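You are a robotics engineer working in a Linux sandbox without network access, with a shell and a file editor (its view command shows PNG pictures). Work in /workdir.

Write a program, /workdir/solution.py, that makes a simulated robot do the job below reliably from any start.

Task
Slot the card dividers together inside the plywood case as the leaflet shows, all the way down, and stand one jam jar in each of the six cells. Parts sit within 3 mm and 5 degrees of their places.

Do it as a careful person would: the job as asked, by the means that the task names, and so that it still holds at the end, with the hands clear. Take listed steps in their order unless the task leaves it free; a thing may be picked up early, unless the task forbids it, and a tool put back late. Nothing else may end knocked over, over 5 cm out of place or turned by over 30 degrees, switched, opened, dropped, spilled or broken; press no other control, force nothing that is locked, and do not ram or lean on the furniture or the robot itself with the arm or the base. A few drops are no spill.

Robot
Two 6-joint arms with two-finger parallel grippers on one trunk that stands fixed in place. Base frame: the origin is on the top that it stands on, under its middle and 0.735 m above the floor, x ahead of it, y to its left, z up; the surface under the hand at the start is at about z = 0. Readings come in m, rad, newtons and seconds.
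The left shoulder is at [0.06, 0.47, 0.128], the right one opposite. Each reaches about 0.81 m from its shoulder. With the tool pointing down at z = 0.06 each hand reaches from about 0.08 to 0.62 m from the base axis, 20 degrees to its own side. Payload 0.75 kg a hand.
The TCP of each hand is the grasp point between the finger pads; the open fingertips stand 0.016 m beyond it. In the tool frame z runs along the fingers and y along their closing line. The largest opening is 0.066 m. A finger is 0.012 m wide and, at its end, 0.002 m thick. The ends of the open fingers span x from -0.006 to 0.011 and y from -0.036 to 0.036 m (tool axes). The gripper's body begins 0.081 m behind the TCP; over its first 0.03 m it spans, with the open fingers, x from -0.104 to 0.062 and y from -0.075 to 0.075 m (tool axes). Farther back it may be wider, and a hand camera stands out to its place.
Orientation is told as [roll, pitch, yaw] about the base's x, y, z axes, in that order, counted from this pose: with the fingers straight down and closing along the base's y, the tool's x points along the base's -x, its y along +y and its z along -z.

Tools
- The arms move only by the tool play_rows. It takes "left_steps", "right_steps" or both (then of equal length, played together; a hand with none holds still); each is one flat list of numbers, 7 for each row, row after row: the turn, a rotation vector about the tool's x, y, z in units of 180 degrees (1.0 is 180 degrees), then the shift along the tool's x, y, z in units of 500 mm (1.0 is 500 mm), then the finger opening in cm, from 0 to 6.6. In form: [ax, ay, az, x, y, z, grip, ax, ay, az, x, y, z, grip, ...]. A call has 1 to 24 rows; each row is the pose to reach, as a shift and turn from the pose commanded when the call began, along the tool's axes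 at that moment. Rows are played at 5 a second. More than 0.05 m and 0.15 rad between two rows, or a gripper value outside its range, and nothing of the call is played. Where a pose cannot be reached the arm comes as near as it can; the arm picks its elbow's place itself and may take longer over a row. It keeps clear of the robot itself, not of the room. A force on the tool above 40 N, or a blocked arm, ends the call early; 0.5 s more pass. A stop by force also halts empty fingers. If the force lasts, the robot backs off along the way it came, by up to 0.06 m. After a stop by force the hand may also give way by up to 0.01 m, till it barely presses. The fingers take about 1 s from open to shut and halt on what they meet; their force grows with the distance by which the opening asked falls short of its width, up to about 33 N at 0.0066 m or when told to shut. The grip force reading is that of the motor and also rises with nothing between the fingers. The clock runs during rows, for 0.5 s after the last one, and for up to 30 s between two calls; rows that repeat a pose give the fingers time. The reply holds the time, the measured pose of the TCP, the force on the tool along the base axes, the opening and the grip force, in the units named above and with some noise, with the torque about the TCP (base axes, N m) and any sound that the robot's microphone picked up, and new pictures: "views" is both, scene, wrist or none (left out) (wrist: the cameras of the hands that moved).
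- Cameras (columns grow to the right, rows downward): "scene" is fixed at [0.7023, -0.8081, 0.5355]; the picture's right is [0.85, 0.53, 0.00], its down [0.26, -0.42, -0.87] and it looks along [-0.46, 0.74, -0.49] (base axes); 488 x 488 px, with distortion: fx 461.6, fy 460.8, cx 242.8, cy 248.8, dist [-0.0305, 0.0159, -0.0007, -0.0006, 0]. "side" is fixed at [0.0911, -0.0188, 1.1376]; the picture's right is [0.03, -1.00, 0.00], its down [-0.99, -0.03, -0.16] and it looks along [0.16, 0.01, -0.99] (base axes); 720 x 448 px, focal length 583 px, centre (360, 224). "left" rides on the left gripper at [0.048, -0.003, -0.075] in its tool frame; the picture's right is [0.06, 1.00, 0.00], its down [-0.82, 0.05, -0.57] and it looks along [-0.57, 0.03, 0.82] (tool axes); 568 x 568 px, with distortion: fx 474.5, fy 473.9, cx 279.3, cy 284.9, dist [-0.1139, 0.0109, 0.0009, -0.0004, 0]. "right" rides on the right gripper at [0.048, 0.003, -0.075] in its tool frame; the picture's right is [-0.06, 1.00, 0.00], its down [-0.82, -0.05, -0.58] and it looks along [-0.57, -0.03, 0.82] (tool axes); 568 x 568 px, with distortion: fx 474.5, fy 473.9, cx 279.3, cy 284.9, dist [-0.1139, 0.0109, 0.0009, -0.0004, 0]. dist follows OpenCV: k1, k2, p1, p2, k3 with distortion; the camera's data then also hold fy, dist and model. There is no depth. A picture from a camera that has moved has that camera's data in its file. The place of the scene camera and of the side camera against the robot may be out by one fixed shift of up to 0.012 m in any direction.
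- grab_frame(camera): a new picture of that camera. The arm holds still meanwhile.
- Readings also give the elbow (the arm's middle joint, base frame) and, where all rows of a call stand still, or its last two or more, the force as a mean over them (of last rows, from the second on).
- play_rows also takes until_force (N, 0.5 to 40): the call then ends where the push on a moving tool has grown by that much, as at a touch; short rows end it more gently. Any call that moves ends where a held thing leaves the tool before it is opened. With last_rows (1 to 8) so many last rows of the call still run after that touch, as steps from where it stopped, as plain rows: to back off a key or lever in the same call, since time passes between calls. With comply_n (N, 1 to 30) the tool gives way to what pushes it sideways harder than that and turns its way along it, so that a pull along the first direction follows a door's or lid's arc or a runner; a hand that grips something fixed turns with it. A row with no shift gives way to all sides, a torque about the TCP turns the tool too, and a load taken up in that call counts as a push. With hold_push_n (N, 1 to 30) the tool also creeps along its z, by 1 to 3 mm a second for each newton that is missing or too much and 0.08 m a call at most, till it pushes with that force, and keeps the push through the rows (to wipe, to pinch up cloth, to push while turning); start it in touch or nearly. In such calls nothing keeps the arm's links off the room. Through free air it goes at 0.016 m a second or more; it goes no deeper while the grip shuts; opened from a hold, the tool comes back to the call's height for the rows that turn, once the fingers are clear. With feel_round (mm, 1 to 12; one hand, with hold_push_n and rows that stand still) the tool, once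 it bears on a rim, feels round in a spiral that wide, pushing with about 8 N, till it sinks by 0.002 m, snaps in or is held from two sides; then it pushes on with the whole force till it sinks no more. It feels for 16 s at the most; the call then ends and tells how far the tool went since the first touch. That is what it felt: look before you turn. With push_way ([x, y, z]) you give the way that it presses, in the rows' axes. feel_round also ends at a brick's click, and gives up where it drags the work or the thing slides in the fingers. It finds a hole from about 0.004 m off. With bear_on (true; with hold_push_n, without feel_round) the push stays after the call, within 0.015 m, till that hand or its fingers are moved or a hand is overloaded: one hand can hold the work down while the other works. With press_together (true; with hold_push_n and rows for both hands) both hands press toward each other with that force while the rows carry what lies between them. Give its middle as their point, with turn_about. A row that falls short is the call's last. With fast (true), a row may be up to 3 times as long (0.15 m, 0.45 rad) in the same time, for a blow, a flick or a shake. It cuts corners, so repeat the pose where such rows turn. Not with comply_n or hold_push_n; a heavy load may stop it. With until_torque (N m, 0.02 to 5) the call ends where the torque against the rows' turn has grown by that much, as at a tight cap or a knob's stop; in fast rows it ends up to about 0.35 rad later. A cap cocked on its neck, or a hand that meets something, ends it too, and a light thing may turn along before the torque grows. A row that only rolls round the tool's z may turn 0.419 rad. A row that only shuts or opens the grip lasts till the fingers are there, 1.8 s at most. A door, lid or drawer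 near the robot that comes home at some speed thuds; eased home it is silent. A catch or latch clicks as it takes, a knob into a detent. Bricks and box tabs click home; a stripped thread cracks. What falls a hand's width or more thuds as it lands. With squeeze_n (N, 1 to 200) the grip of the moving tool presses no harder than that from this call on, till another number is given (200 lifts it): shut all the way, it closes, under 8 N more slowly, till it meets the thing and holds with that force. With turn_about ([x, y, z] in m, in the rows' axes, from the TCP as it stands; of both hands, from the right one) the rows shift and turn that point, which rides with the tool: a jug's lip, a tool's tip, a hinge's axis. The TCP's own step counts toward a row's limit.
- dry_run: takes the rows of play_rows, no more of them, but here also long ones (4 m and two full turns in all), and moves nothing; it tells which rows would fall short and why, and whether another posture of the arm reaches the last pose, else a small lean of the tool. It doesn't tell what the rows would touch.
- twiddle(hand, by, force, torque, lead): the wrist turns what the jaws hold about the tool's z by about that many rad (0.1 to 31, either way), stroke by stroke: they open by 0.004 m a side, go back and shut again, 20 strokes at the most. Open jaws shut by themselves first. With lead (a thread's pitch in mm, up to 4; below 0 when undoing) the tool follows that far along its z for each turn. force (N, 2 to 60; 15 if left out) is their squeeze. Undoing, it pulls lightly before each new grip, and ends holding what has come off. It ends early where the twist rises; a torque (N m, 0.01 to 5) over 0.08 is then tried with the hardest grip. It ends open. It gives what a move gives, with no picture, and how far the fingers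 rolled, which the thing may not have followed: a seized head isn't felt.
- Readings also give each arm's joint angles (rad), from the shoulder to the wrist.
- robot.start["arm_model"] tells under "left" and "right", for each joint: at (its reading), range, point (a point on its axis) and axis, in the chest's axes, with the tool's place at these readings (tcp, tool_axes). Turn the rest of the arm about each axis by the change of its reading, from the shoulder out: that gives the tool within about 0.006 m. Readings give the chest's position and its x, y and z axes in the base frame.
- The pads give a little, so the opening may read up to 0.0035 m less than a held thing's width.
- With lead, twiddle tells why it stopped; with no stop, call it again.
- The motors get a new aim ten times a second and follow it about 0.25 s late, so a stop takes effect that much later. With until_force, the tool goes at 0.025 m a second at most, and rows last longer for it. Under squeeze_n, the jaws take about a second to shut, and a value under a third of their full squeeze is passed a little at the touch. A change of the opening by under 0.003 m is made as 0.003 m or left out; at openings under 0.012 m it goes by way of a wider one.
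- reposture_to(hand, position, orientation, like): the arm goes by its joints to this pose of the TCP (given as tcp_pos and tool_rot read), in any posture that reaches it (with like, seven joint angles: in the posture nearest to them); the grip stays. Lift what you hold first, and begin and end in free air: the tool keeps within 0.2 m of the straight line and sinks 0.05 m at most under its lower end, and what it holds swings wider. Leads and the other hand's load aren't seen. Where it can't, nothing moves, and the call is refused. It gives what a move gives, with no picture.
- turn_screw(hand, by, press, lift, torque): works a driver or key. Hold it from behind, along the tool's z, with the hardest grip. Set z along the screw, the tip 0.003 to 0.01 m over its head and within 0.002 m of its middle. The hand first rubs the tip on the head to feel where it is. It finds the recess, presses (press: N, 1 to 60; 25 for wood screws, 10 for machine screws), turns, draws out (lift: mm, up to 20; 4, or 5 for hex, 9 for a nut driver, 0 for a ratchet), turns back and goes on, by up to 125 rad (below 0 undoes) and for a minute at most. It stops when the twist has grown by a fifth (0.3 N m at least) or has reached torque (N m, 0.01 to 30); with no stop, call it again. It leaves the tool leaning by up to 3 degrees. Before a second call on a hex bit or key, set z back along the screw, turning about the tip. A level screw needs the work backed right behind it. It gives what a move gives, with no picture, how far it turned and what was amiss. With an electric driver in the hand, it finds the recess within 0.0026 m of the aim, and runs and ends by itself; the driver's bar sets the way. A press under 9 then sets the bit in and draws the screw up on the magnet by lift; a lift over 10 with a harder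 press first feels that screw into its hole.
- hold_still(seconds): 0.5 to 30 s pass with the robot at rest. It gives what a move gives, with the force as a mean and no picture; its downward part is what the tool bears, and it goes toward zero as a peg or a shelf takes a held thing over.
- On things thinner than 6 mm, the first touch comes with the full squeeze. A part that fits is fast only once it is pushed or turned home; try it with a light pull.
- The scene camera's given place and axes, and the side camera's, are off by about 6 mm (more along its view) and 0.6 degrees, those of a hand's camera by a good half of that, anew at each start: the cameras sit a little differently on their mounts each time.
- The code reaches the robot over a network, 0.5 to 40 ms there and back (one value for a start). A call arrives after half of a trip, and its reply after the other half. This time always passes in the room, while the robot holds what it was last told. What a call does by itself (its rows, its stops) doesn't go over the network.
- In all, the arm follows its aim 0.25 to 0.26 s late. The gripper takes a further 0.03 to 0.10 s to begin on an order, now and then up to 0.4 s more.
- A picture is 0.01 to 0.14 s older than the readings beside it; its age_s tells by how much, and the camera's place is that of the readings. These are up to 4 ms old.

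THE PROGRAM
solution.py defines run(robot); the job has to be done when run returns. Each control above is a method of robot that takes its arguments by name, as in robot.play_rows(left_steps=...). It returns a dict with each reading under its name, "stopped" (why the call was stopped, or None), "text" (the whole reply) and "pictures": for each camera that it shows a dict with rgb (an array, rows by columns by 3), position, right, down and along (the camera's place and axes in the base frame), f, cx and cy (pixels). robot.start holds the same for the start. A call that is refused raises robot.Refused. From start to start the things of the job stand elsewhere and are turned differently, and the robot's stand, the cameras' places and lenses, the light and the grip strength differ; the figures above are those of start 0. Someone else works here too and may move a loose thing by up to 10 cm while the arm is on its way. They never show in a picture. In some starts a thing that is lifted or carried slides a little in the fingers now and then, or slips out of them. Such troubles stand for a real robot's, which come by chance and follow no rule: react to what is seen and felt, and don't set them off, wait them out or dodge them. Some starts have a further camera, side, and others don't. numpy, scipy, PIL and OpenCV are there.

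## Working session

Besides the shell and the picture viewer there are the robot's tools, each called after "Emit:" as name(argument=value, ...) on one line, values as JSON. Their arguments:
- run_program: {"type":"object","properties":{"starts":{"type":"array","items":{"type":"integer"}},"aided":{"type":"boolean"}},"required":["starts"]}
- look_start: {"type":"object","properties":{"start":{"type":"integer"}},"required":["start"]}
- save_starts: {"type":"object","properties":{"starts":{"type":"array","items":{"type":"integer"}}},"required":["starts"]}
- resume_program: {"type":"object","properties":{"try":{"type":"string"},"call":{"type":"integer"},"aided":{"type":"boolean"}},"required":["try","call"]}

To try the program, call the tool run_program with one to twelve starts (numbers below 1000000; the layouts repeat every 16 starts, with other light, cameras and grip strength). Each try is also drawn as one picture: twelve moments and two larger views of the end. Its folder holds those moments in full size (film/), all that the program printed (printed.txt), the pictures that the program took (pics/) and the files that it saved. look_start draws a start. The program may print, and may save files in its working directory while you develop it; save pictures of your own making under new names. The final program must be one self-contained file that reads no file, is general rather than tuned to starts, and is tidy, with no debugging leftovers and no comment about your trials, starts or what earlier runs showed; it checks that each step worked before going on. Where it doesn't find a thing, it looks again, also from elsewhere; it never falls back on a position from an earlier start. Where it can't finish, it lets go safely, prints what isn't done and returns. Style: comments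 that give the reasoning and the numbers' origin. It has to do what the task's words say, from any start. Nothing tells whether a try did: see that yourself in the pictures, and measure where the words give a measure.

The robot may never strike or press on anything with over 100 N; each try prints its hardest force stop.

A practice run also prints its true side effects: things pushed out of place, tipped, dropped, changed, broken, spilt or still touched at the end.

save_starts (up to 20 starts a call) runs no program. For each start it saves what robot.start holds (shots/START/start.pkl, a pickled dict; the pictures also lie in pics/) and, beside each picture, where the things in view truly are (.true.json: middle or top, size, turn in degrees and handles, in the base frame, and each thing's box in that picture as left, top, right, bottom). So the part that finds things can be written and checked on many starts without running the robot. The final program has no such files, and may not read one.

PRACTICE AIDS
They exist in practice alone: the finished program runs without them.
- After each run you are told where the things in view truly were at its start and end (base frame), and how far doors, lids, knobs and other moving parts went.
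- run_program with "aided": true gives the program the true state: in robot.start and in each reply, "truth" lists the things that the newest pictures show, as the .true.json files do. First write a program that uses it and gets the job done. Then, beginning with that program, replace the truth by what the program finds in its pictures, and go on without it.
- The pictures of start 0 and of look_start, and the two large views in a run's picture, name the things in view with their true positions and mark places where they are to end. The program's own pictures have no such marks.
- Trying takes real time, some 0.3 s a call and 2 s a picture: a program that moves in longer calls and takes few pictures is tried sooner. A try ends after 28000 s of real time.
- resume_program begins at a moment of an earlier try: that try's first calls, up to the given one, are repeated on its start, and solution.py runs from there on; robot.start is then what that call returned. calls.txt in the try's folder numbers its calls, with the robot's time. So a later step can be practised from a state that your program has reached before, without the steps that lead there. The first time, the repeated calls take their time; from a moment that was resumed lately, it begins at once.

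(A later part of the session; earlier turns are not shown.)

View /workdir/dev/v.png

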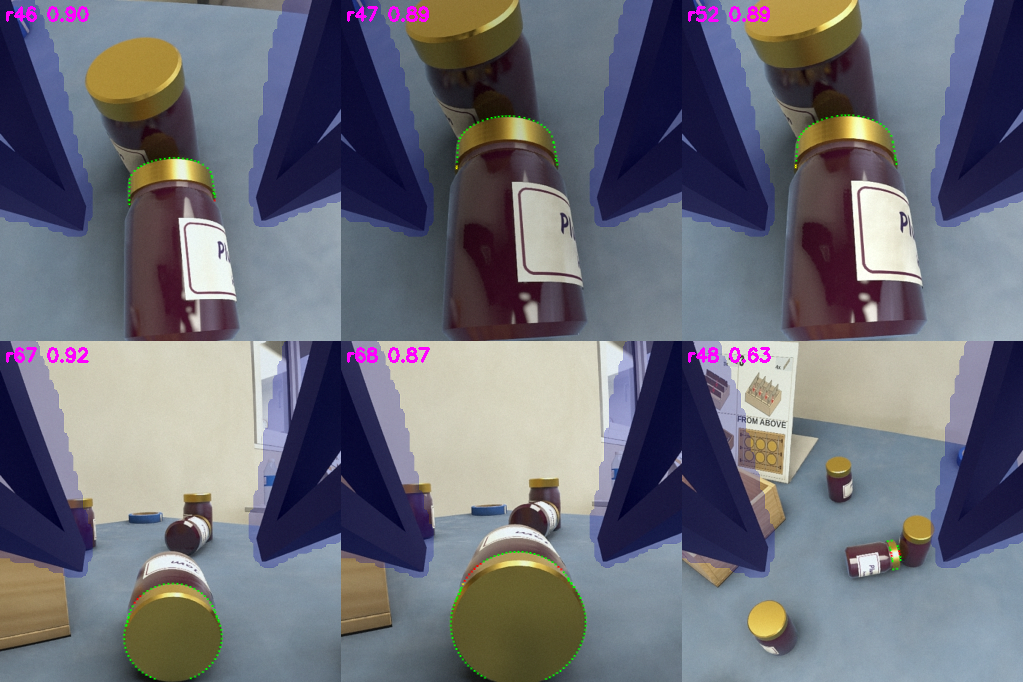

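Emit:
run_program(starts=[64,55,56,57,59,61,62,63,54,58], aided=true)

```text
start 64: the program ran to its end; ended at 1824 s after 1157 calls; force stops 0; side effects: none; picture: runs/013_start64/film.png
truly, at the start (base frame, m): plywood jar case middle [0.387, -0.048, 0.05], turned -105.0 degrees; long divider middle [0.235, 0.231, 0.041], turned -2.0 degrees; long divider middle [0.233, 0.195, 0.041], turned -2.0 degrees; long divider middle [0.232, 0.159, 0.041], turned -2.0 degrees; cross divider middle [0.265, 0.425, 0.041], turned -3.0 degrees; cross divider middle [0.263, 0.389, 0.041], turned -3.0 degrees; cross divider middle [0.261, 0.353, 0.041], turned -3.0 degrees; cross divider middle [0.26, 0.317, 0.041], turned -3.0 degrees; plum jam jar middle [0.097, -0.261, 0.044], turned 48.0 degrees; plum jam jar middle [0.222, -0.291, 0.044], turned -157.0 degrees; plum jam jar middle [0.178, -0.004, 0.044], turned 110.0 degrees; plum jam jar middle [0.353, -0.319, 0.044], turned -42.0 degrees; plum jam jar middle [0.546, -0.278, 0.044], turned 41.0 degrees; plum jam jar middle [0.432, -0.455, 0.044], turned 107.0 degrees; narrow divider stand middle [0.233, 0.195, 0.012], turned -92.0 degrees; leaflet middle [0.636, 0.061, 0.133], turned -89.0 degrees
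truly, at the end (base frame, m): plywood jar case middle [0.387, -0.048, 0.05], turned -105.0 degrees; long divider middle [0.388, -0.047, 0.042], turned -105.0 degrees; long divider middle [0.328, -0.031, 0.042], turned -105.0 degrees; long divider middle [0.448, -0.063, 0.042], turned 75.0 degrees; cross divider middle [0.38, -0.077, 0.042], turned 165.0 degrees; cross divider middle [0.396, -0.017, 0.042], turned -15.0 degrees; cross divider middle [0.411, 0.043, 0.042], turned -15.0 degrees; cross divider middle [0.364, -0.137, 0.042], turned 165.0 degrees; plum jam jar middle [0.374, 0.021, 0.053], turned 16.0 degrees; plum jam jar middle [0.403, -0.115, 0.053], turned -161.0 degrees; plum jam jar middle [0.433, 0.004, 0.053], turned 125.0 degrees; plum jam jar middle [0.341, -0.1, 0.053], turned -37.0 degrees; plum jam jar middle [0.417, -0.055, 0.053], turned 66.0 degrees; plum jam jar middle [0.356, -0.039, 0.053], turned 138.0 degrees; wide divider stand middle [0.262, 0.371, 0.012], turned -93.0 degrees; narrow divider stand middle [0.233, 0.195, 0.012], turned -92.0 degrees
Trying again: the cross divider has moved in the fingers.
SEEN jar#13 [62.0 31.0] w0 views 3 1.11 [1.8 -1.6] @793 t1275 r1515
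SEEN jar#15 [0.0 31.0] w0 views 3 0.95 [-1.6 1.3] @995 t1574 r1835
SEEN jar#12 [-62.0 -31.0] w0 views 2 0.88 [-0.8 -1.7] @1065 t1673 r1937
SEEN jar#15 [0.0 31.0] w0 views 2 0.89 [-1.6 1.1] @1142 t1792 r2058
All dividers and jars were seen in their places.
END @1157 t1824 r2085 pictures 253 cpu 193

start 55: the program ran to its end; ended at 1754 s after 1085 calls; force stops 1, the hardest at 40 N; side effects: none; picture: runs/013_start55/film.png
truly, at the start (base frame, m): plywood jar case middle [0.327, 0.109, 0.05], turned -95.0 degrees; long divider middle [0.292, 0.371, 0.041], turned 11.0 degrees; long divider middle [0.299, 0.336, 0.041], turned 11.0 degrees; long divider middle [0.306, 0.3, 0.041], turned 11.0 degrees; cross divider middle [0.338, 0.561, 0.041], turned 28.0 degrees; cross divider middle [0.355, 0.529, 0.041], turned 28.0 degrees; cross divider middle [0.372, 0.497, 0.041], turned 28.0 degrees; cross divider middle [0.389, 0.466, 0.041], turned 28.0 degrees; plum jam jar middle [0.04, 0.097, 0.044], turned -55.0 degrees; plum jam jar middle [0.082, -0.226, 0.044], turned 44.0 degrees; plum jam jar middle [0.257, -0.08, 0.044], turned -43.0 degrees; plum jam jar middle [0.353, -0.102, 0.044], turned 78.0 degrees; plum jam jar middle [0.316, -0.218, 0.044], turned -32.0 degrees; plum jam jar middle [0.314, -0.327, 0.044], turned 154.0 degrees; narrow divider stand middle [0.299, 0.336, 0.012], turned -79.0 degrees; leaflet middle [0.565, 0.013, 0.133], turned -88.0 degrees
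truly, at the end (base frame, m): plywood jar case middle [0.327, 0.11, 0.05], turned -95.0 degrees; long divider middle [0.327, 0.11, 0.042], turned -95.0 degrees; long divider middle [0.389, 0.104, 0.042], turned -95.0 degrees; long divider middle [0.265, 0.115, 0.042], turned -95.0 degrees; cross divider middle [0.324, 0.078, 0.042], turned -5.0 degrees; cross divider middle [0.33, 0.14, 0.042], turned -5.0 degrees; cross divider middle [0.319, 0.017, 0.042], turned -5.0 degrees; cross divider middle [0.336, 0.202, 0.042], turned -5.0 degrees; plum jam jar middle [0.364, 0.17, 0.053], turned -78.0 degrees; plum jam jar middle [0.358, 0.106, 0.053], turned 8.0 degrees; plum jam jar middle [0.291, 0.049, 0.053], turned 77.0 degrees; plum jam jar middle [0.301, 0.174, 0.053], turned 158.0 degrees; plum jam jar middle [0.353, 0.046, 0.053], turned -28.0 degrees; plum jam jar middle [0.296, 0.114, 0.053], turned 169.0 degrees; wide divider stand middle [0.364, 0.513, 0.012], turned -62.0 degrees; narrow divider stand middle [0.299, 0.337, 0.012], turned -79.0 degrees
Trying again: the jar wasn't seen where it had been.
SEEN jar#15 [62.0 -31.0] w0 views 2 0.92 [1.9 -0.7] @627 t1000 r1117
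Trying again: the left arm stopped: stopped in row 5 (left hand): the held thing left the tool; the commanded pose is now the measured one.
SET right jar#12 lying [348.9 -189.2] +12/+1.04/54 @938 t1492 r1628
Trying again: the left arm stopped: short of its aim.
SET left jar#12  [121.8 176.9] +11/-0.70/31 @974 t1564 r1693
Trying again: the left arm refused: it found no way there; nothing moved.
SET left jar#12  [93.2 153.6] +11/-0.70/31 @975 t1570 r1702
Trying again: the left arm refused: it found no way there; nothing moved.
Trying again: the left arm stopped: stopped in row 3 (left hand): the force on the tool passed its limit at 40 N (the readings are from after the stop) (hand on the other arm); the commanded pose is now the measured one.
SET left jar#12  [77.7 224.1] +11/-0.70/31 @977 t1576 r1712
SEEN jar#12 [-62.0 31.0] w0 views 2 0.86 [-1.4 -1.3] @1059 t1701 r1834
All dividers and jars were seen in their places.
END @1083 t1754 r1881 pictures 216 cpu 158

start 56: the program ran to its end; ended at 1516 s after 990 calls; force stops 0; side effects: none; picture: runs/013_start56/film.png
truly, at the start (base frame, m): plywood jar case middle [0.285, 0.114, 0.05], turned 169.0 degrees; long divider middle [0.266, 0.368, 0.041], turned -5.0 degrees; long divider middle [0.263, 0.333, 0.041], turned -5.0 degrees; long divider middle [0.26, 0.297, 0.041], turned -5.0 degrees; cross divider middle [0.386, 0.554, 0.041], turned -11.0 degrees; cross divider middle [0.379, 0.519, 0.041], turned -11.0 degrees; cross divider middle [0.372, 0.483, 0.041], turned -11.0 degrees; cross divider middle [0.366, 0.448, 0.041], turned -11.0 degrees; plum jam jar middle [0.329, -0.059, 0.044], turned -75.0 degrees; plum jam jar middle [0.395, -0.29, 0.044], turned -94.0 degrees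; plum jam jar middle [0.145, -0.191, 0.044], turned -87.0 degrees; plum jam jar middle [0.431, -0.058, 0.044], turned 144.0 degrees; plum jam jar middle [0.156, -0.113, 0.044], turned 95.0 degrees; plum jam jar middle [0.264, -0.159, 0.044], turned -143.0 degrees; narrow divider stand middle [0.263, 0.333, 0.012], turned -95.0 degrees; wide divider stand middle [0.376, 0.501, 0.012], turned -101.0 degrees
truly, at the end (base frame, m): plywood jar case middle [0.285, 0.114, 0.05], turned 169.0 degrees; long divider middle [0.285, 0.114, 0.042], turned -11.0 degrees; long divider middle [0.297, 0.175, 0.042], turned -11.0 degrees; long divider middle [0.273, 0.052, 0.042], turned -11.0 degrees; cross divider middle [0.193, 0.131, 0.042], turned -101.0 degrees; cross divider middle [0.376, 0.096, 0.042], turned -101.0 degrees; cross divider middle [0.254, 0.119, 0.042], turned -101.0 degrees; cross divider middle [0.315, 0.107, 0.042], turned -101.0 degrees; plum jam jar middle [0.291, 0.146, 0.053], turned -68.0 degrees; plum jam jar middle [0.219, 0.095, 0.053], turned -76.0 degrees; plum jam jar middle [0.23, 0.154, 0.053], turned 2.0 degrees; plum jam jar middle [0.34, 0.073, 0.053], turned 152.0 degrees; plum jam jar middle [0.352, 0.132, 0.053], turned 113.0 degrees; plum jam jar middle [0.279, 0.083, 0.053], turned -135.0 degrees; wide divider stand middle [0.375, 0.5, 0.012], turned -101.0 degrees; narrow divider stand middle [0.263, 0.333, 0.012], turned -95.0 degrees
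SEEN jar#10 [0.0 -31.0] w0 views 2 0.99 [0.7 -2.1] @695 t1059 r1199
Trying again: the jar stands elsewhere.
SEEN jar#10 [0.0 -31.0] w0 views 2 0.92 [0.5 -2.0] @974 t1478 r1624
All dividers and jars were seen in their places.
END @990 t1516 r1663 pictures 213 cpu 129

start 57: the program ran to its end; ended at 1606 s after 1024 calls; force stops 0; side effects: none; picture: runs/013_start57/film.png
truly, at the start (base frame, m): plywood jar case middle [0.258, -0.036, 0.05], turned 10.0 degrees; long divider middle [0.319, 0.222, 0.041], turned -26.0 degrees; long divider middle [0.304, 0.19, 0.041], turned -26.0 degrees; long divider middle [0.288, 0.157, 0.041], turned -26.0 degrees; cross divider middle [0.374, 0.44, 0.041], turned 24.0 degrees; cross divider middle [0.388, 0.407, 0.041], turned 24.0 degrees; cross divider middle [0.402, 0.374, 0.041], turned 24.0 degrees; cross divider middle [0.417, 0.341, 0.041], turned 24.0 degrees; plum jam jar middle [0.251, -0.221, 0.044], turned -71.0 degrees; plum jam jar middle [0.428, -0.41, 0.044], turned 80.0 degrees; plum jam jar middle [0.367, -0.268, 0.044], turned 27.0 degrees; plum jam jar middle [0.177, -0.339, 0.044], turned -152.0 degrees; plum jam jar middle [0.472, -0.08, 0.044], turned 177.0 degrees; plum jam jar middle [0.316, -0.374, 0.044], turned 134.0 degrees; narrow divider stand middle [0.304, 0.19, 0.012], turned -116.0 degrees; wide divider stand middle [0.395, 0.391, 0.012], turned -66.0 degrees
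truly, at the end (base frame, m): plywood jar case middle [0.258, -0.036, 0.05], turned 10.0 degrees; long divider middle [0.259, -0.036, 0.042], turned 10.0 degrees; long divider middle [0.248, 0.025, 0.042], turned 10.0 degrees; long divider middle [0.27, -0.098, 0.042], turned -170.0 degrees; cross divider middle [0.228, -0.042, 0.042], turned -80.0 degrees; cross divider middle [0.29, -0.031, 0.042], turned -80.0 degrees; cross divider middle [0.167, -0.052, 0.042], turned -80.0 degrees; cross divider middle [0.351, -0.02, 0.042], turned -80.0 degrees; plum jam jar middle [0.326, -0.056, 0.053], turned -60.0 degrees; plum jam jar middle [0.254, -0.004, 0.053], turned 121.0 degrees; plum jam jar middle [0.265, -0.069, 0.053], turned 58.0 degrees; plum jam jar middle [0.193, -0.017, 0.053], turned -142.0 degrees; plum jam jar middle [0.203, -0.078, 0.053], turned -163.0 degrees; plum jam jar middle [0.313, 0.006, 0.053], turned -175.0 degrees; wide divider stand middle [0.395, 0.391, 0.012], turned -66.0 degrees; narrow divider stand middle [0.303, 0.189, 0.012], turned -116.0 degrees
SEEN jar#11 [0.0 -31.0] w0 views 2 0.93 [0.4 -2.0] @936 t1463 r1661
SEEN jar#14 [62.0 31.0] w0 views 2 0.87 [-1.5 1.2] @1004 t1559 r1763
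SEEN jar#11 [0.0 -31.0] w0 views 2 0.91 [0.5 -1.9] @1020 t1594 r1793
All dividers and jars were seen in their places.
END @1024 t1606 r1803 pictures 220 cpu 153

start 59: the program ran to its end; ended at 1786 s after 1177 calls; force stops 0; side effects: none; picture: runs/013_start59/film.png
truly, at the start (base frame, m): plywood jar case middle [0.307, 0.048, 0.05], turned 173.0 degrees; long divider middle [0.321, 0.274, 0.041], turned -4.0 degrees; long divider middle [0.318, 0.238, 0.041], turned -4.0 degrees; long divider middle [0.315, 0.203, 0.041], turned -4.0 degrees; cross divider middle [0.397, 0.45, 0.041], turned 6.0 degrees; cross divider middle [0.401, 0.415, 0.041], turned 6.0 degrees; cross divider middle [0.405, 0.379, 0.041], turned 6.0 degrees; cross divider middle [0.409, 0.343, 0.041], turned 6.0 degrees; plum jam jar middle [0.187, -0.114, 0.044], turned -13.0 degrees; plum jam jar middle [0.369, -0.42, 0.044], turned -4.0 degrees; plum jam jar middle [0.256, -0.268, 0.044], turned -80.0 degrees; plum jam jar middle [0.414, -0.15, 0.044], turned 3.0 degrees; plum jam jar middle [0.4, -0.245, 0.044], turned 163.0 degrees; plum jam jar middle [0.242, -0.37, 0.044], turned 50.0 degrees; narrow divider stand middle [0.318, 0.238, 0.012], turned -94.0 degrees; wide divider stand middle [0.403, 0.397, 0.012], turned -84.0 degrees
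truly, at the end (base frame, m): plywood jar case middle [0.307, 0.048, 0.05], turned 173.0 degrees; long divider middle [0.306, 0.048, 0.042], turned -7.0 degrees; long divider middle [0.314, 0.11, 0.042], turned -7.0 degrees; long divider middle [0.298, -0.014, 0.042], turned -7.0 degrees; cross divider middle [0.337, 0.044, 0.042], turned -97.0 degrees; cross divider middle [0.275, 0.052, 0.042], turned -97.0 degrees; cross divider middle [0.399, 0.036, 0.042], turned -97.0 degrees; cross divider middle [0.215, 0.06, 0.042], turned -97.0 degrees; plum jam jar middle [0.373, 0.072, 0.053], turned 9.0 degrees; plum jam jar middle [0.31, 0.079, 0.053], turned 49.0 degrees; plum jam jar middle [0.24, 0.025, 0.053], turned -87.0 degrees; plum jam jar middle [0.249, 0.087, 0.053], turned 16.0 degrees; plum jam jar middle [0.303, 0.019, 0.053], turned -175.0 degrees; plum jam jar middle [0.366, 0.009, 0.053], turned 83.0 degrees; wide divider stand middle [0.403, 0.398, 0.012], turned -84.0 degrees; narrow divider stand middle [0.318, 0.24, 0.012], turned -94.0 degrees
SEEN jar#14 [0.0 -31.0] w0 views 3 1.11 [-0.4 -2.4] @682 t1043 r1181
SEEN jar#13 [-62.0 31.0] w0 views 3 1.64 [-1.9 -3.1] @890 t1343 r1494
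SEEN jar#15 [62.0 31.0] w0 views 3 1.08 [-1.5 -1.9] @1110 t1680 r1856
All dividers and jars were seen in their places.
END @1177 t1786 r1961 pictures 248 cpu 149

start 61: the program ran to its end; ended at 1697 s after 1113 calls; force stops 0; side effects: none; picture: runs/013_start61/film.png
truly, at the start (base frame, m): plywood jar case middle [0.346, -0.013, 0.05], turned -90.0 degrees; long divider middle [0.322, 0.235, 0.041], turned 3.0 degrees; long divider middle [0.323, 0.199, 0.041], turned 3.0 degrees; long divider middle [0.325, 0.163, 0.041], turned 3.0 degrees; cross divider middle [0.277, 0.416, 0.041], turned -22.0 degrees; cross divider middle [0.264, 0.382, 0.041], turned -22.0 degrees; cross divider middle [0.25, 0.349, 0.041], turned -22.0 degrees; cross divider middle [0.237, 0.315, 0.041], turned -22.0 degrees; plum jam jar middle [0.159, -0.297, 0.044], turned 10.0 degrees; plum jam jar middle [0.269, -0.246, 0.044], turned -166.0 degrees; plum jam jar middle [0.405, -0.2, 0.044], turned -99.0 degrees; plum jam jar middle [0.378, -0.42, 0.044], turned 134.0 degrees; plum jam jar middle [0.499, -0.095, 0.044], turned -81.0 degrees; plum jam jar middle [0.523, -0.297, 0.044], turned -163.0 degrees; narrow divider stand middle [0.323, 0.199, 0.012], turned -87.0 degrees; wide divider stand middle [0.257, 0.366, 0.012], turned -112.0 degrees
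truly, at the end (base frame, m): plywood jar case middle [0.346, -0.013, 0.05], turned -90.0 degrees; long divider middle [0.346, -0.013, 0.042], turned -90.0 degrees; long divider middle [0.408, -0.013, 0.042], turned -90.0 degrees; long divider middle [0.284, -0.012, 0.042], turned -90.0 degrees; cross divider middle [0.346, 0.081, 0.042], turned -1.0 degrees; cross divider middle [0.346, 0.018, 0.042], turned -1.0 degrees; cross divider middle [0.346, -0.106, 0.042], turned -1.0 degrees; cross divider middle [0.346, -0.044, 0.042], turned -1.0 degrees; plum jam jar middle [0.315, -0.015, 0.053], turned 0.0 degrees; plum jam jar middle [0.315, -0.077, 0.053], turned -165.0 degrees; plum jam jar middle [0.377, -0.078, 0.053], turned -88.0 degrees; plum jam jar middle [0.378, -0.016, 0.053], turned 164.0 degrees; plum jam jar middle [0.376, 0.049, 0.053], turned -61.0 degrees; plum jam jar middle [0.316, 0.049, 0.053], turned -133.0 degrees; wide divider stand middle [0.257, 0.365, 0.012], turned -112.0 degrees; narrow divider stand middle [0.323, 0.197, 0.012], turned -88.0 degrees
SEEN jar#13 [62.0 31.0] w0 views 4 0.97 [1.7 -1.3] @771 t1202 r1382
SEEN jar#13 [62.0 31.0] w0 views 3 1.27 [2.4 -1.4] @1036 t1581 r1781
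All dividers and jars were seen in their places.
END @1113 t1697 r1904 pictures 238 cpu 164

start 62: the program ran to its end; ended at 1576 s after 1007 calls; force stops 0; side effects: none; picture: runs/013_start62/film.png
truly, at the start (base frame, m): plywood jar case middle [0.338, -0.033, 0.05], turned -97.0 degrees; long divider middle [0.317, 0.227, 0.041], turned 10.0 degrees; long divider middle [0.323, 0.191, 0.041], turned 10.0 degrees; long divider middle [0.329, 0.156, 0.041], turned 10.0 degrees; cross divider middle [0.351, 0.412, 0.041], turned -39.0 degrees; cross divider middle [0.328, 0.384, 0.041], turned -39.0 degrees; cross divider middle [0.305, 0.356, 0.041], turned -39.0 degrees; cross divider middle [0.283, 0.329, 0.041], turned -39.0 degrees; plum jam jar middle [0.168, -0.104, 0.044], turned -92.0 degrees; plum jam jar middle [0.148, -0.196, 0.044], turned 97.0 degrees; plum jam jar middle [0.472, -0.365, 0.044], turned -153.0 degrees; plum jam jar middle [0.418, -0.272, 0.044], turned 9.0 degrees; plum jam jar middle [0.256, -0.265, 0.044], turned -128.0 degrees; plum jam jar middle [0.271, -0.382, 0.044], turned -121.0 degrees; narrow divider stand middle [0.323, 0.191, 0.012], turned -80.0 degrees; wide divider stand middle [0.317, 0.37, 0.012], turned -129.0 degrees
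truly, at the end (base frame, m): plywood jar case middle [0.338, -0.033, 0.05], turned -97.0 degrees; long divider middle [0.339, -0.033, 0.042], turned -97.0 degrees; long divider middle [0.4, -0.041, 0.042], turned -97.0 degrees; long divider middle [0.277, -0.026, 0.042], turned -97.0 degrees; cross divider middle [0.35, 0.059, 0.042], turned -7.0 degrees; cross divider middle [0.328, -0.126, 0.042], turned 173.0 degrees; cross divider middle [0.342, -0.003, 0.042], turned -7.0 degrees; cross divider middle [0.335, -0.064, 0.042], turned -7.0 degrees; plum jam jar middle [0.369, -0.039, 0.053], turned -109.0 degrees; plum jam jar middle [0.315, 0.034, 0.053], turned 68.0 degrees; plum jam jar middle [0.3, -0.092, 0.053], turned -120.0 degrees; plum jam jar middle [0.377, 0.025, 0.053], turned 28.0 degrees; plum jam jar middle [0.362, -0.1, 0.053], turned -125.0 degrees; plum jam jar middle [0.306, -0.03, 0.053], turned -132.0 degrees; wide divider stand middle [0.317, 0.37, 0.012], turned -129.0 degrees; narrow divider stand middle [0.322, 0.194, 0.012], turned -81.0 degrees
Trying again: the right arm stopped: stopped in row 7 (right hand): the held thing left the tool; the commanded pose is now the measured one.
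SEEN jar#15 [62.0 31.0] w0 views 2 0.96 [2.1 0.2] @727 t1156 r1324
Trying again: the jar wasn't seen where it had been.
SEEN jar#15 [62.0 31.0] w0 views 2 0.93 [2.0 -0.1] @994 t1546 r1721
All dividers and jars were seen in their places.
END @1007 t1576 r1749 pictures 215 cpu 155

start 63: the program ran to its end; ended at 1833 s after 1143 calls; force stops 0; side effects: none; picture: runs/013_start63/film.png
truly, at the start (base frame, m): plywood jar case middle [0.428, -0.073, 0.05], turned 92.0 degrees; long divider middle [0.394, 0.209, 0.041], turned -29.0 degrees; long divider middle [0.377, 0.178, 0.041], turned -29.0 degrees; long divider middle [0.359, 0.146, 0.041], turned -29.0 degrees; cross divider middle [0.312, 0.426, 0.041], turned -1.0 degrees; cross divider middle [0.312, 0.39, 0.041], turned -1.0 degrees; cross divider middle [0.311, 0.354, 0.041], turned -1.0 degrees; cross divider middle [0.311, 0.318, 0.041], turned -1.0 degrees; plum jam jar middle [0.42, -0.406, 0.044], turned 135.0 degrees; plum jam jar middle [0.204, -0.016, 0.044], turned 142.0 degrees; plum jam jar middle [0.263, -0.1, 0.044], turned 13.0 degrees; plum jam jar middle [0.481, -0.307, 0.044], turned 139.0 degrees; plum jam jar middle [0.266, -0.251, 0.044], turned -37.0 degrees; plum jam jar middle [0.176, -0.215, 0.044], turned -22.0 degrees; narrow divider stand middle [0.377, 0.178, 0.012], turned -119.0 degrees; wide divider stand middle [0.311, 0.372, 0.012], turned -91.0 degrees
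truly, at the end (base frame, m): plywood jar case middle [0.428, -0.073, 0.05], turned 92.0 degrees; long divider middle [0.427, -0.074, 0.042], turned -88.0 degrees; long divider middle [0.366, -0.076, 0.042], turned -88.0 degrees; long divider middle [0.489, -0.072, 0.042], turned 92.0 degrees; cross divider middle [0.424, 0.02, 0.042], turned 2.0 degrees; cross divider middle [0.431, -0.167, 0.042], turned 2.0 degrees; cross divider middle [0.426, -0.043, 0.042], turned 2.0 degrees; cross divider middle [0.428, -0.104, 0.042], turned 2.0 degrees; plum jam jar middle [0.459, -0.072, 0.053], turned 179.0 degrees; plum jam jar middle [0.462, -0.133, 0.053], turned 113.0 degrees; plum jam jar middle [0.394, -0.012, 0.053], turned 4.0 degrees; plum jam jar middle [0.457, -0.01, 0.053], turned 170.0 degrees; plum jam jar middle [0.397, -0.076, 0.053], turned -35.0 degrees; plum jam jar middle [0.4, -0.138, 0.053], turned 60.0 degrees; wide divider stand middle [0.311, 0.373, 0.012], turned -91.0 degrees; narrow divider stand middle [0.377, 0.178, 0.012], turned -119.0 degrees
Trying again: the jar stands elsewhere.
SEEN jar#15 [0.0 31.0] w0 views 2 0.93 [-2.0 0.0] @994 t1602 r1833
SEEN jar#14 [-62.0 31.0] w0 views 2 0.86 [1.4 -1.3] @1059 t1701 r1933
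SEEN jar#14 [-62.0 31.0] w0 views 3 1.08 [1.8 -1.5] @1081 t1742 r1974
All dividers and jars were seen in their places.
END @1143 t1832 r2061 pictures 243 cpu 182

start 54: the program ran to its end; ended at 1578 s after 1019 calls; force stops 0; side effects: none; picture: runs/013_start54/film.png
truly, at the start (base frame, m): plywood jar case middle [0.308, 0.028, 0.05], turned -85.0 degrees; long divider middle [0.312, 0.274, 0.041], turned -2.0 degrees; long divider middle [0.311, 0.238, 0.041], turned -2.0 degrees; long divider middle [0.31, 0.202, 0.041], turned -2.0 degrees; cross divider middle [0.315, 0.466, 0.041], turned 30.0 degrees; cross divider middle [0.333, 0.435, 0.041], turned 30.0 degrees; cross divider middle [0.35, 0.404, 0.041], turned 30.0 degrees; cross divider middle [0.368, 0.373, 0.041], turned 30.0 degrees; plum jam jar middle [0.15, -0.173, 0.044], turned 138.0 degrees; plum jam jar middle [0.49, -0.375, 0.044], turned -73.0 degrees; plum jam jar middle [0.146, -0.075, 0.044], turned -98.0 degrees; plum jam jar middle [0.25, -0.204, 0.044], turned 122.0 degrees; plum jam jar middle [0.545, -0.201, 0.044], turned 35.0 degrees; plum jam jar middle [0.379, -0.162, 0.044], turned -93.0 degrees; narrow divider stand middle [0.311, 0.238, 0.012], turned -92.0 degrees; leaflet middle [0.608, 0.098, 0.133], turned -78.0 degrees
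truly, at the end (base frame, m): plywood jar case middle [0.308, 0.028, 0.05], turned -85.0 degrees; long divider middle [0.308, 0.028, 0.042], turned -85.0 degrees; long divider middle [0.369, 0.033, 0.042], turned -85.0 degrees; long divider middle [0.246, 0.024, 0.042], turned -85.0 degrees; cross divider middle [0.31, -0.003, 0.042], turned 4.0 degrees; cross divider middle [0.305, 0.059, 0.042], turned 5.0 degrees; cross divider middle [0.3, 0.121, 0.042], turned 4.0 degrees; cross divider middle [0.315, -0.064, 0.042], turned 5.0 degrees; plum jam jar middle [0.283, -0.035, 0.053], turned 122.0 degrees; plum jam jar middle [0.339, 0.031, 0.053], turned -15.0 degrees; plum jam jar middle [0.334, 0.091, 0.053], turned -75.0 degrees; plum jam jar middle [0.345, -0.03, 0.053], turned 111.0 degrees; plum jam jar middle [0.272, 0.088, 0.053], turned 69.0 degrees; plum jam jar middle [0.276, 0.026, 0.053], turned -88.0 degrees; wide divider stand middle [0.341, 0.42, 0.012], turned -60.0 degrees; narrow divider stand middle [0.31, 0.24, 0.012], turned -92.0 degrees
Trying again: the left arm stopped: stopped in row 5 (left hand): the held thing left the tool; the commanded pose is now the measured one.
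Trying again: the jar wasn't seen where it had been.
SEEN jar#14 [-62.0 31.0] w0 views 2 0.90 [1.6 -1.2] @997 t1535 r1724
SEEN jar#14 [-62.0 31.0] w0 views 2 0.97 [1.7 -1.3] @1016 t1569 r1760
All dividers and jars were seen in their places.
END @1019 t1578 r1766 pictures 217 cpu 143

start 58: the program ran to its end; ended at 1958 s after 1239 calls; force stops 0; side effects: none; picture: runs/013_start58/film.png
truly, at the start (base frame, m): plywood jar case middle [0.291, -0.092, 0.05], turned -88.0 degrees; long divider middle [0.282, 0.175, 0.041], turned 26.0 degrees; long divider middle [0.298, 0.143, 0.041], turned 26.0 degrees; long divider middle [0.314, 0.11, 0.041], turned 26.0 degrees; cross divider middle [0.313, 0.39, 0.041], turned -9.0 degrees; cross divider middle [0.307, 0.355, 0.041], turned -9.0 degrees; cross divider middle [0.301, 0.319, 0.041], turned -9.0 degrees; cross divider middle [0.296, 0.284, 0.041], turned -9.0 degrees; plum jam jar middle [0.079, -0.25, 0.044], turned 80.0 degrees; plum jam jar middle [0.147, 0.013, 0.044], turned -92.0 degrees; plum jam jar middle [0.35, -0.452, 0.044], turned 36.0 degrees; plum jam jar middle [0.362, -0.295, 0.044], turned -96.0 degrees; plum jam jar middle [0.447, -0.196, 0.044], turned -176.0 degrees; plum jam jar middle [0.179, -0.318, 0.044], turned 148.0 degrees; narrow divider stand middle [0.298, 0.143, 0.012], turned -64.0 degrees; wide divider stand middle [0.304, 0.337, 0.012], turned -99.0 degrees
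truly, at the end (base frame, m): plywood jar case middle [0.291, -0.091, 0.05], turned -88.0 degrees; long divider middle [0.229, -0.093, 0.042], turned -88.0 degrees; long divider middle [0.353, -0.09, 0.042], turned -88.0 degrees; long divider middle [0.291, -0.091, 0.042], turned -88.0 degrees; cross divider middle [0.29, -0.06, 0.042], turned 1.0 degrees; cross divider middle [0.289, 0.002, 0.042], turned 1.0 degrees; cross divider middle [0.294, -0.184, 0.042], turned -178.0 degrees; cross divider middle [0.292, -0.123, 0.042], turned 1.0 degrees; plum jam jar middle [0.259, -0.091, 0.053], turned 41.0 degrees; plum jam jar middle [0.263, -0.153, 0.053], turned -80.0 degrees; plum jam jar middle [0.323, -0.09, 0.053], turned 17.0 degrees; plum jam jar middle [0.32, -0.027, 0.053], turned -65.0 degrees; plum jam jar middle [0.325, -0.151, 0.053], turned -155.0 degrees; plum jam jar middle [0.258, -0.029, 0.053], turned 160.0 degrees; wide divider stand middle [0.304, 0.337, 0.012], turned -99.0 degrees; narrow divider stand middle [0.297, 0.146, 0.012], turned -65.0 degrees
Trying again: the cross divider has moved in the fingers.
SEEN jar#12 [62.0 -31.0] w0 views 2 0.89 [1.9 -0.2] @679 t1133 r1342
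SEEN jar#14 [62.0 31.0] w0 views 3 1.01 [2.0 -0.9] @746 t1233 r1443
SEEN jar#13 [0.0 -31.0] w0 views 3 1.10 [-2.4 -0.0] @1089 t1730 r1977
SEEN jar#11 [-62.0 -31.0] w0 views 5 1.06 [1.5 -1.8] @1169 t1850 r2097
All dividers and jars were seen in their places.
END @1239 t1958 r2206 pictures 264 cpu 211
```

```bash
cd /workdir; python3 dev/t31.py 013 | tail -40
```

```text
   10 [-0.8 -1.6]/[-0.5 -0.7] v1 | [-0.4 -0.7]/[-0.8 -1.3] v1
   14 [-0.4 -2.4]/[-0.  -1.1] v3 | [-0.6  0.2]/[0.6 0.1] v1 | [ 0.1 -0.1]/[ 0.6 -0.2] v1
   11 [-0.6  0. ]/[ 0.1 -0.4] v1 | [-0.1 -0.6]/[ 0.1 -0.4] v2
   13 [-1.9 -3.1]/[-1.2 -2.4] v3 | [-1.5  0.8]/[-1.9  0.1] v1 | [-1.6  1. ]/[-1.9  0.1] v1
   12 [-0.3 -1.1]/[-0.  -1.8] v1 | [-0.4 -1.8]/[-0.1 -1.8] v1
   15 [-1.1 -1. ]/[-1.7 -1.1] v1 | [-1.5 -1.9]/[-1.7 -1.1] v3 | [ 0.7 -0.5]/[1.1 0.3] v1
   dividers 7/7 seats worst 0.9 mm 0.3 deg; jars 6/6 cells: 1.5 0.6 1.2 0.4 1.8 1.9
start61
   15 [0. 1.]/[0.8 1.1] v1 | [0.8 0.8]/[1.  1.4] v1
   13 [ 1.7 -1.3]/[-0.4 -1.5] v4 | [ 2.4 -1.4]/[-0.4 -1.6] v3 | [0.6 0.4]/[-0.2 -0.9] v1
   11 [ 0.3 -0.1]/[-2.1 -0.8] v1 | [-1.5 -1.2]/[-3.1 -1. ] v1
   14 [0.8 0.3]/[-1.3  0.2] v1 | [-0.7  0.1]/[-2.2 -0. ] v1
   10 [-0.1  0. ]/[-2.  -0.4] v1 | [-1.5 -0.5]/[-3.1 -0.1] v1
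   12 [-0.1  0.3]/[-1.4 -0.4] v1 | [-1.4 -1.1]/[-2.2 -0.1] v1
   dividers 7/7 seats worst 0.8 mm 0.9 deg; jars 6/6 cells: 2.2 2.2 3.1 3.3 1.1 1.0
start62
   11 [ 0.3 -0.1]/[ 0.4 -0.2] v1 | [ 0.2 -0.9]/[ 0.4 -0.2] v1
   15 [2.1 0.2]/[2.  0.4] v2 | [ 2.  -0.1]/[2.  0.4] v2
   10 [-1.6  0.1]/[-2.1  0.1] v1 | [-1.5 -0.4]/[-2.1  0.1] v1
   14 [-0.2  0.8]/[-0.6  1.7] v1 | [-0.6  1.5]/[-0.6  1.7] v1
   13 [-1.1 -0.1]/[-1.5 -0.3] v1 | [-0.5 -0.2]/[-1.5 -0.3] v1
   12 [-0.3  0.4]/[-0.9  0.2] v1 | [-0.6  0.4]/[-0.9  0.2] v1
   dividers 7/7 seats worst 0.7 mm 0.1 deg; jars 6/6 cells: 2.1 2.0 1.0 0.5 1.5 1.8
start63
   12 [0.3 0.1]/[-0.2 -0.8] v1 | [ 0.1 -0.6]/[-0.2 -0.7] v1
   11 [0.5 0.3]/[0.2 0.4] v1 | [0.6 0.1]/[0.2 0.4] v1
   13 [-0.8  0.1]/[-0.3 -0.3] v1 | [-0.4 -0.8]/[-0.3 -0.3] v1
   10 [ 0.3 -0.5]/[ 0.7 -1. ] v1 | [ 0.5 -0.7]/[ 0.7 -1. ] v1
   15 [-2.  0.]/[-1.9 -0.2] v2 | [-1.7 -0.1]/[-1.9 -0.2] v1
   14 [ 1.4 -1.3]/[ 2. -2.] v2 | [ 1.8 -1.5]/[ 2. -2.] v3 | [-1.2 -0.7]/[-1.6 -1.2] v1
   dividers 7/7 seats worst 0.9 mm 0.1 deg; jars 6/6 cells: 0.6 1.8 0.6 0.8 1.6 2.0
start64
   10 [ 0.8 -0.2]/[0.3 0.1] v1 | [-1.5 -0.7]/[-0.6  0.2] v1
   13 [ 1.8 -1.6]/[ 2.  -1.5] v3 | [-0.1 -0.2]/[-0.2 -0.6] v1 | [-0.1 -0.8]/[ 0.7 -0.4] v1
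   14 [-1.   0.7]/[0.2 0.6] v1 | [-0.7  0.7]/[0.2 0.6] v1
   15 [-1.6  1.3]/[0.1 1.7] v3 | [-1.6  1.1]/[0.1 1.7] v2
   12 [-0.8 -1.7]/[ 0.6 -1.1] v2 | [-0.4 -1. ]/[ 0.6 -1.1] v2
   11 [-1.8  0.2]/[-0.7  0.6] v1 | [-1.6  0.1]/[-0.7  0.6] v2
   dividers 7/7 seats worst 0.7 mm 0.2 deg; jars 6/6 cells: 0.8 1.3 0.7 0.9 0.7 1.7
rms [0.76 0.47] mean [ 0.01 -0.05] first [0.81 0.46] later [0.71 0.47]
```

```bash
cd /workdir; awk '/stopped in row 5/{f=1} f' runs/013_start55/log.txt | head -70 | cut -c1-210; grep -n -B14 "stopped in row 5" runs/013_start55/log.txt | head -24 | cut -c1-170
```

```text
  ![645 play_rows] heard: thud | stopped in row 5 (left hand): the held thing left the tool; the commanded pose is now the measured one
Trying again: the left arm stopped: stopped in row 5 (left hand): the held thing left the tool; the commanded pose is now the measured one.
  v137 r hunt jar#12: False n 39 q 0.36  (8) 
  v137 r hunt jar#12: False n 20 q 0.61  (8) 
  v138 r hunt jar#12: False n 30 q 0.27  (8) 
  v138 r hunt jar#12: False n 26 q 0.48  (8) 
  v139 r hunt jar#12: False n 31 q 0.29  (8) 
  v139 r hunt jar#12: True n 21 q 0.71  (8) [284.3 -81.8 27.0]
  v140 l track jar#10: True n 61 q 0.95 s 1 [0.5 -2.1 0.1 -0.1 -0.0 -0.0]
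  v141 l track jar#10: True n 74 q 0.96 s 0 [-0.1 -0.1 0.0 0.2 0.1 0.2]
CLOSE left jar#10 +2/+0.56/74 @665 t1076 r1186
  took [-0.7 0.0 -0.5 -0.0 3.7 -0.0] 0.0502
INSERT left jar#10 [62.0 31.0] rise [0.0] @672 t1088 r1198
  v142 truth-belief in tool [2.5 0.7 -1.5] {'size': [0.054, 0.053, 0.088], 'yaw': 158.0, 'tilt': 1, 'foot_top_z': [0.12, 0.209]}
  v143 truth-belief in tool [2.5 0.7 -1.5] {'size': [0.054, 0.053, 0.088], 'yaw': 158.0, 'tilt': 1, 'foot_top_z': [0.12, 0.209]}
  v142 r track case#0: True n 397 q 0.82 s 0 [-0.1 -0.2 0.3 -1.5 0.6 -3.3]
  v143 l track case#0: True n 106 q 0.91 s 2 [1.7 -0.0 0.1 0.1 -2.0 0.4]
  v142 r track jar#10: None -
  v143 l track jar#10: True n 68 q 0.96 s 0 [0.5 -0.7 -0.3 -10.8 -7.4 0.3]
  v144 truth-belief in tool [2.3 1.5 -1.6] {'size': [0.054, 0.053, 0.088], 'yaw': 158.0, 'tilt': 1, 'foot_top_z': [0.12, 0.209]}
  v145 truth-belief in tool [2.3 1.5 -1.6] {'size': [0.054, 0.053, 0.088], 'yaw': 158.0, 'tilt': 1, 'foot_top_z': [0.12, 0.209]}
  v144 r track case#0: True n 387 q 0.81 s 0 [-0.3 -0.1 0.4 -1.1 0.1 -0.3]
  v145 l track case#0: True n 106 q 0.91 s 1 [-0.2 0.1 -0.1 0.1 -0.1 -0.4]
  v144 r track jar#10: None -
  v145 l track jar#10: True n 68 q 0.96 s 0 [0.2 -0.2 -0.1 -1.5 -1.3 0.2]
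  v146 truth-belief in tool [2.3 1.3 -2.0] {'size': [0.054, 0.053, 0.088], 'yaw': 158.0, 'tilt': 1, 'foot_top_z': [0.119, 0.208]}
  v147 truth-belief in tool [2.3 1.3 -2.0] {'size': [0.054, 0.053, 0.088], 'yaw': 158.0, 'tilt': 1, 'foot_top_z': [0.119, 0.208]}
  v146 r track case#0: True n 374 q 0.82 s 0 [-0.2 -0.3 0.2 -1.2 1.0 -0.0]
  v147 l track case#0: True n 107 q 0.85 s 0 [0.1 -0.1 0.0 -0.1 -0.1 -0.1]
  v146 r track jar#10: None -
  v147 l track jar#10: True n 68 q 0.96 s 0 [0.1 -0.1 -0.0 -0.6 -0.6 0.0]
  sigma [1.1 1.5 0.6 0.6 0.9 0.6]
    c688 [-1.3 -0.3 105.9] [-0.8 -0.3 105.9] behind -0.1 F [2.5, -5.9, -0.7]
    c689 [-1.2 -0.6 102.3] [-0.5 -0.2 102.3] behind 3.4 F [0.7, -1.0, 1.7]
    c690 [-0.3 0.5 91.3] [-0.2 0.2 91.3] behind -0.6 F [0.0, -2.2, 1.2]
    c691 [0.3 0.1 83.7] [0.5 0.1 83.7] behind -1.3 F [-0.2, 0.1, 1.4]
    c692 [-0.3 -0.7 77.7] [-0.4 -0.7 77.7] behind -0.3 F [0.9, -1.7, 0.8]
    c693 [0.6 -0.2 76.2] [0.2 -0.3 76.2] behind 1.3 F [2.0, -4.2, -0.4]
    c694 [-0.5 0.6 72.6] [-0.2 0.4 72.6] behind 0.6 F [2.0, -3.8, -0.1]
  v148 truth-belief in tool [2.2 2.0 -1.6] {'size': [0.054, 0.053, 0.088], 'yaw': 158.0, 'tilt': 0, 'foot_top_z': [0.082, 0.17]}
  v149 truth-belief in tool [2.2 2.0 -1.6] {'size': [0.054, 0.053, 0.088], 'yaw': 158.0, 'tilt': 0, 'foot_top_z': [0.082, 0.17]}
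  v148 r track case#0: True n 360 q 0.84 s 0 [-0.0 0.1 0.1 -0.2 0.4 -0.5]
  v148 r track jar#10: None -
  v149 l track case#0: True n 166 q 0.82 s 0 [0.1 -0.3 -0.2 0.7 -0.0 -2.0]
  v149 l track jar#10: True n 68 q 0.94 s 0 [0.1 -0.1 -0.0 -1.2 -1.0 0.1]
  glance [0.1 -0.1 -0.0 0.0 -0.0 -0.0]
    c698 [0.0 -0.3 68.1] [-0.2 -0.3 68.1] behind -0.7 F [-0.3, -1.6, 1.6]
    c699 [-0.8 0.4 65.2] [-0.6 0.3 65.2] behind 0.1 F [1.7, -5.5, -0.8]
    c700 [0.2 0.0 61.3] [0.5 0.2 61.3] behind -0.1 F [0.9, -1.7, 1.8]
    c701 [0.0 0.3 57.3] [-0.2 0.2 57.3] behind -0.4 F [0.8, 0.1, 0.7]
    c702 [0.1 0.6 53.5] [0.2 0.2 53.5] behind -0.5 F [-0.1, -0.3, 1.2]
    c703 [-0.4 0.6 46.4] [-0.3 0.4 46.4] behind 0.4 F [0.3, -0.4, 0.8]
    c704 [0.1 0.1 38.1] [0.3 0.1 38.1] behind -0.4 F [0.2, -1.8, 1.0]
    c705 [0.2 -0.8 31.3] [0.2 -0.6 31.3] behind 0.3 F [-0.2, -1.2, 1.8]
    c706 [-1.1 -0.6 23.8] [-1.2 -0.8 23.8] behind 0.3 F [0.0, -1.5, 0.9]
    c707 [0.8 1.5 15.1] [1.0 1.0 15.1] behind -0.9 F [1.2, -1.1, 0.5]
  v150 truth-belief in tool [2.4 1.6 -1.3] {'size': [0.054, 0.053, 0.088], 'yaw': 158.0, 'tilt': 0, 'foot_top_z': [0.024, 0.112]}
  v151 truth-belief in tool [2.4 1.6 -1.3] {'size': [0.054, 0.053, 0.088], 'yaw': 158.0, 'tilt': 0, 'foot_top_z': [0.024, 0.112]}
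  v150 r track case#0: True n 317 q 0.81 s 0 [-0.0 0.1 -0.0 -0.2 0.1 1.2]
  v150 r track jar#10: None -
  v151 l track case#0: True n 267 q 0.65 s 1 [0.4 0.1 -0.1 1.3 1.3 0.5]
  v151 l track jar#10: True n 66 q 0.78 s 0 [-0.0 -0.3 0.4 -5.7 -2.6 -0.2]
  glance [-0.0 -0.3 0.4 -0.2 0.2 0.4]
    c711 [0.4 -0.6 11.3] [0.4 -0.2 11.3] behind -0.8 F [0.2, 0.6, 0.1]
    c712 [-0.0 0.3 7.2] [-0.6 -0.0 7.2] behind -1.6 F [0.0, -1.0, 0.3]
    c713 [1.4 0.8 3.9] [0.9 0.7 3.9] behind -1.6 F [1.9, -5.0, -1.0]
    c714 [-0.2 -0.2 2.5] [-0.2 0.0 2.5] behind 0.2 F [-1.0, 1.2, 0.6]
    c715 [-0.8 -0.2 0.2] [-0.9 -0.2 0.2] behind 1.2 F [-2.0, -2.4, 7.2]
    c716 [0.1 0.3 0.4] [-0.3 0.1 0.4] behind 0.2 F [0.0, -1.3, -3.1]
  v152 l track case#0: True n 783 q 0.70 s 1 [0.1 -0.3 0.4 2.5 2.5 1.3]
546-    c616 [-1.4 -0.3 6.9] [-1.1 -0.2 6.9] behind -2.1 F [-3.1, 2.4, -1.6]
547-    c617 [0.1 0.5 5.4] [0.2 0.4 5.4] behind -0.3 F [-3.4, 3.9, -1.8]
548-    c618 [0.7 0.2 3.9] [0.7 0.1 3.9] behind 1.5 F [0.4, -0.3, 1.0]
549-    c619 [-0.6 0.6 -1.2] [-0.4 0.5 -1.2] behind -0.2 F [0.8, -1.7, 4.3]
550-  v133 l track case#0: True n 524 q 0.80 s 0 [-0.3 0.4 -0.1 0.4 0.8 0.0]
551-  v133 l hunt jar#15: True n 75 q 0.82 s 1 [1.8 -0.8 0.0 -0.1 -0.2 0.1] (3) [367.0 169.3 9.4]
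552-  v134 l track case#0: True n 683 q 0.67 s 0 [-0.1 -0.1 -0.2 0.1 -0.1 0.2]
553-  v134 l track jar#15: True n 76 q 0.95 s 0 [0.1 0.1 0.0 -0.1 0.1 0.0]
554-SEEN jar#15 [62.0 -31.0] w0 views 2 0.92 [1.9 -0.7] @627 t1000 r1117
555-  v135 l track jar#12: True n 71 q 0.95 s 1 [-1.5 1.0 -0.4 0.2 0.3 -0.1]
556-  v136 l track jar#12: True n 81 q 0.95 s 0 [0.1 0.1 -0.0 -0.1 0.0 0.0]
557-CLOSE left jar#12 +1/+0.42/74 @637 t1023 r1136
558-  took [-0.4 0.0 -2.4 0.0 -0.7 -0.0] 0.0495
559-INSERT left jar#12 [62.0 31.0] rise [0.0] @644 t1036 r1149
560:  ![645 play_rows] heard: thud | stopped in row 5 (left hand): the held thing left the tool; the commanded pose is now the measured one
561:Trying again: the left arm stopped: stopped in row 5 (left hand): the held thing left the tool; the commanded pose is now the measured one.
```

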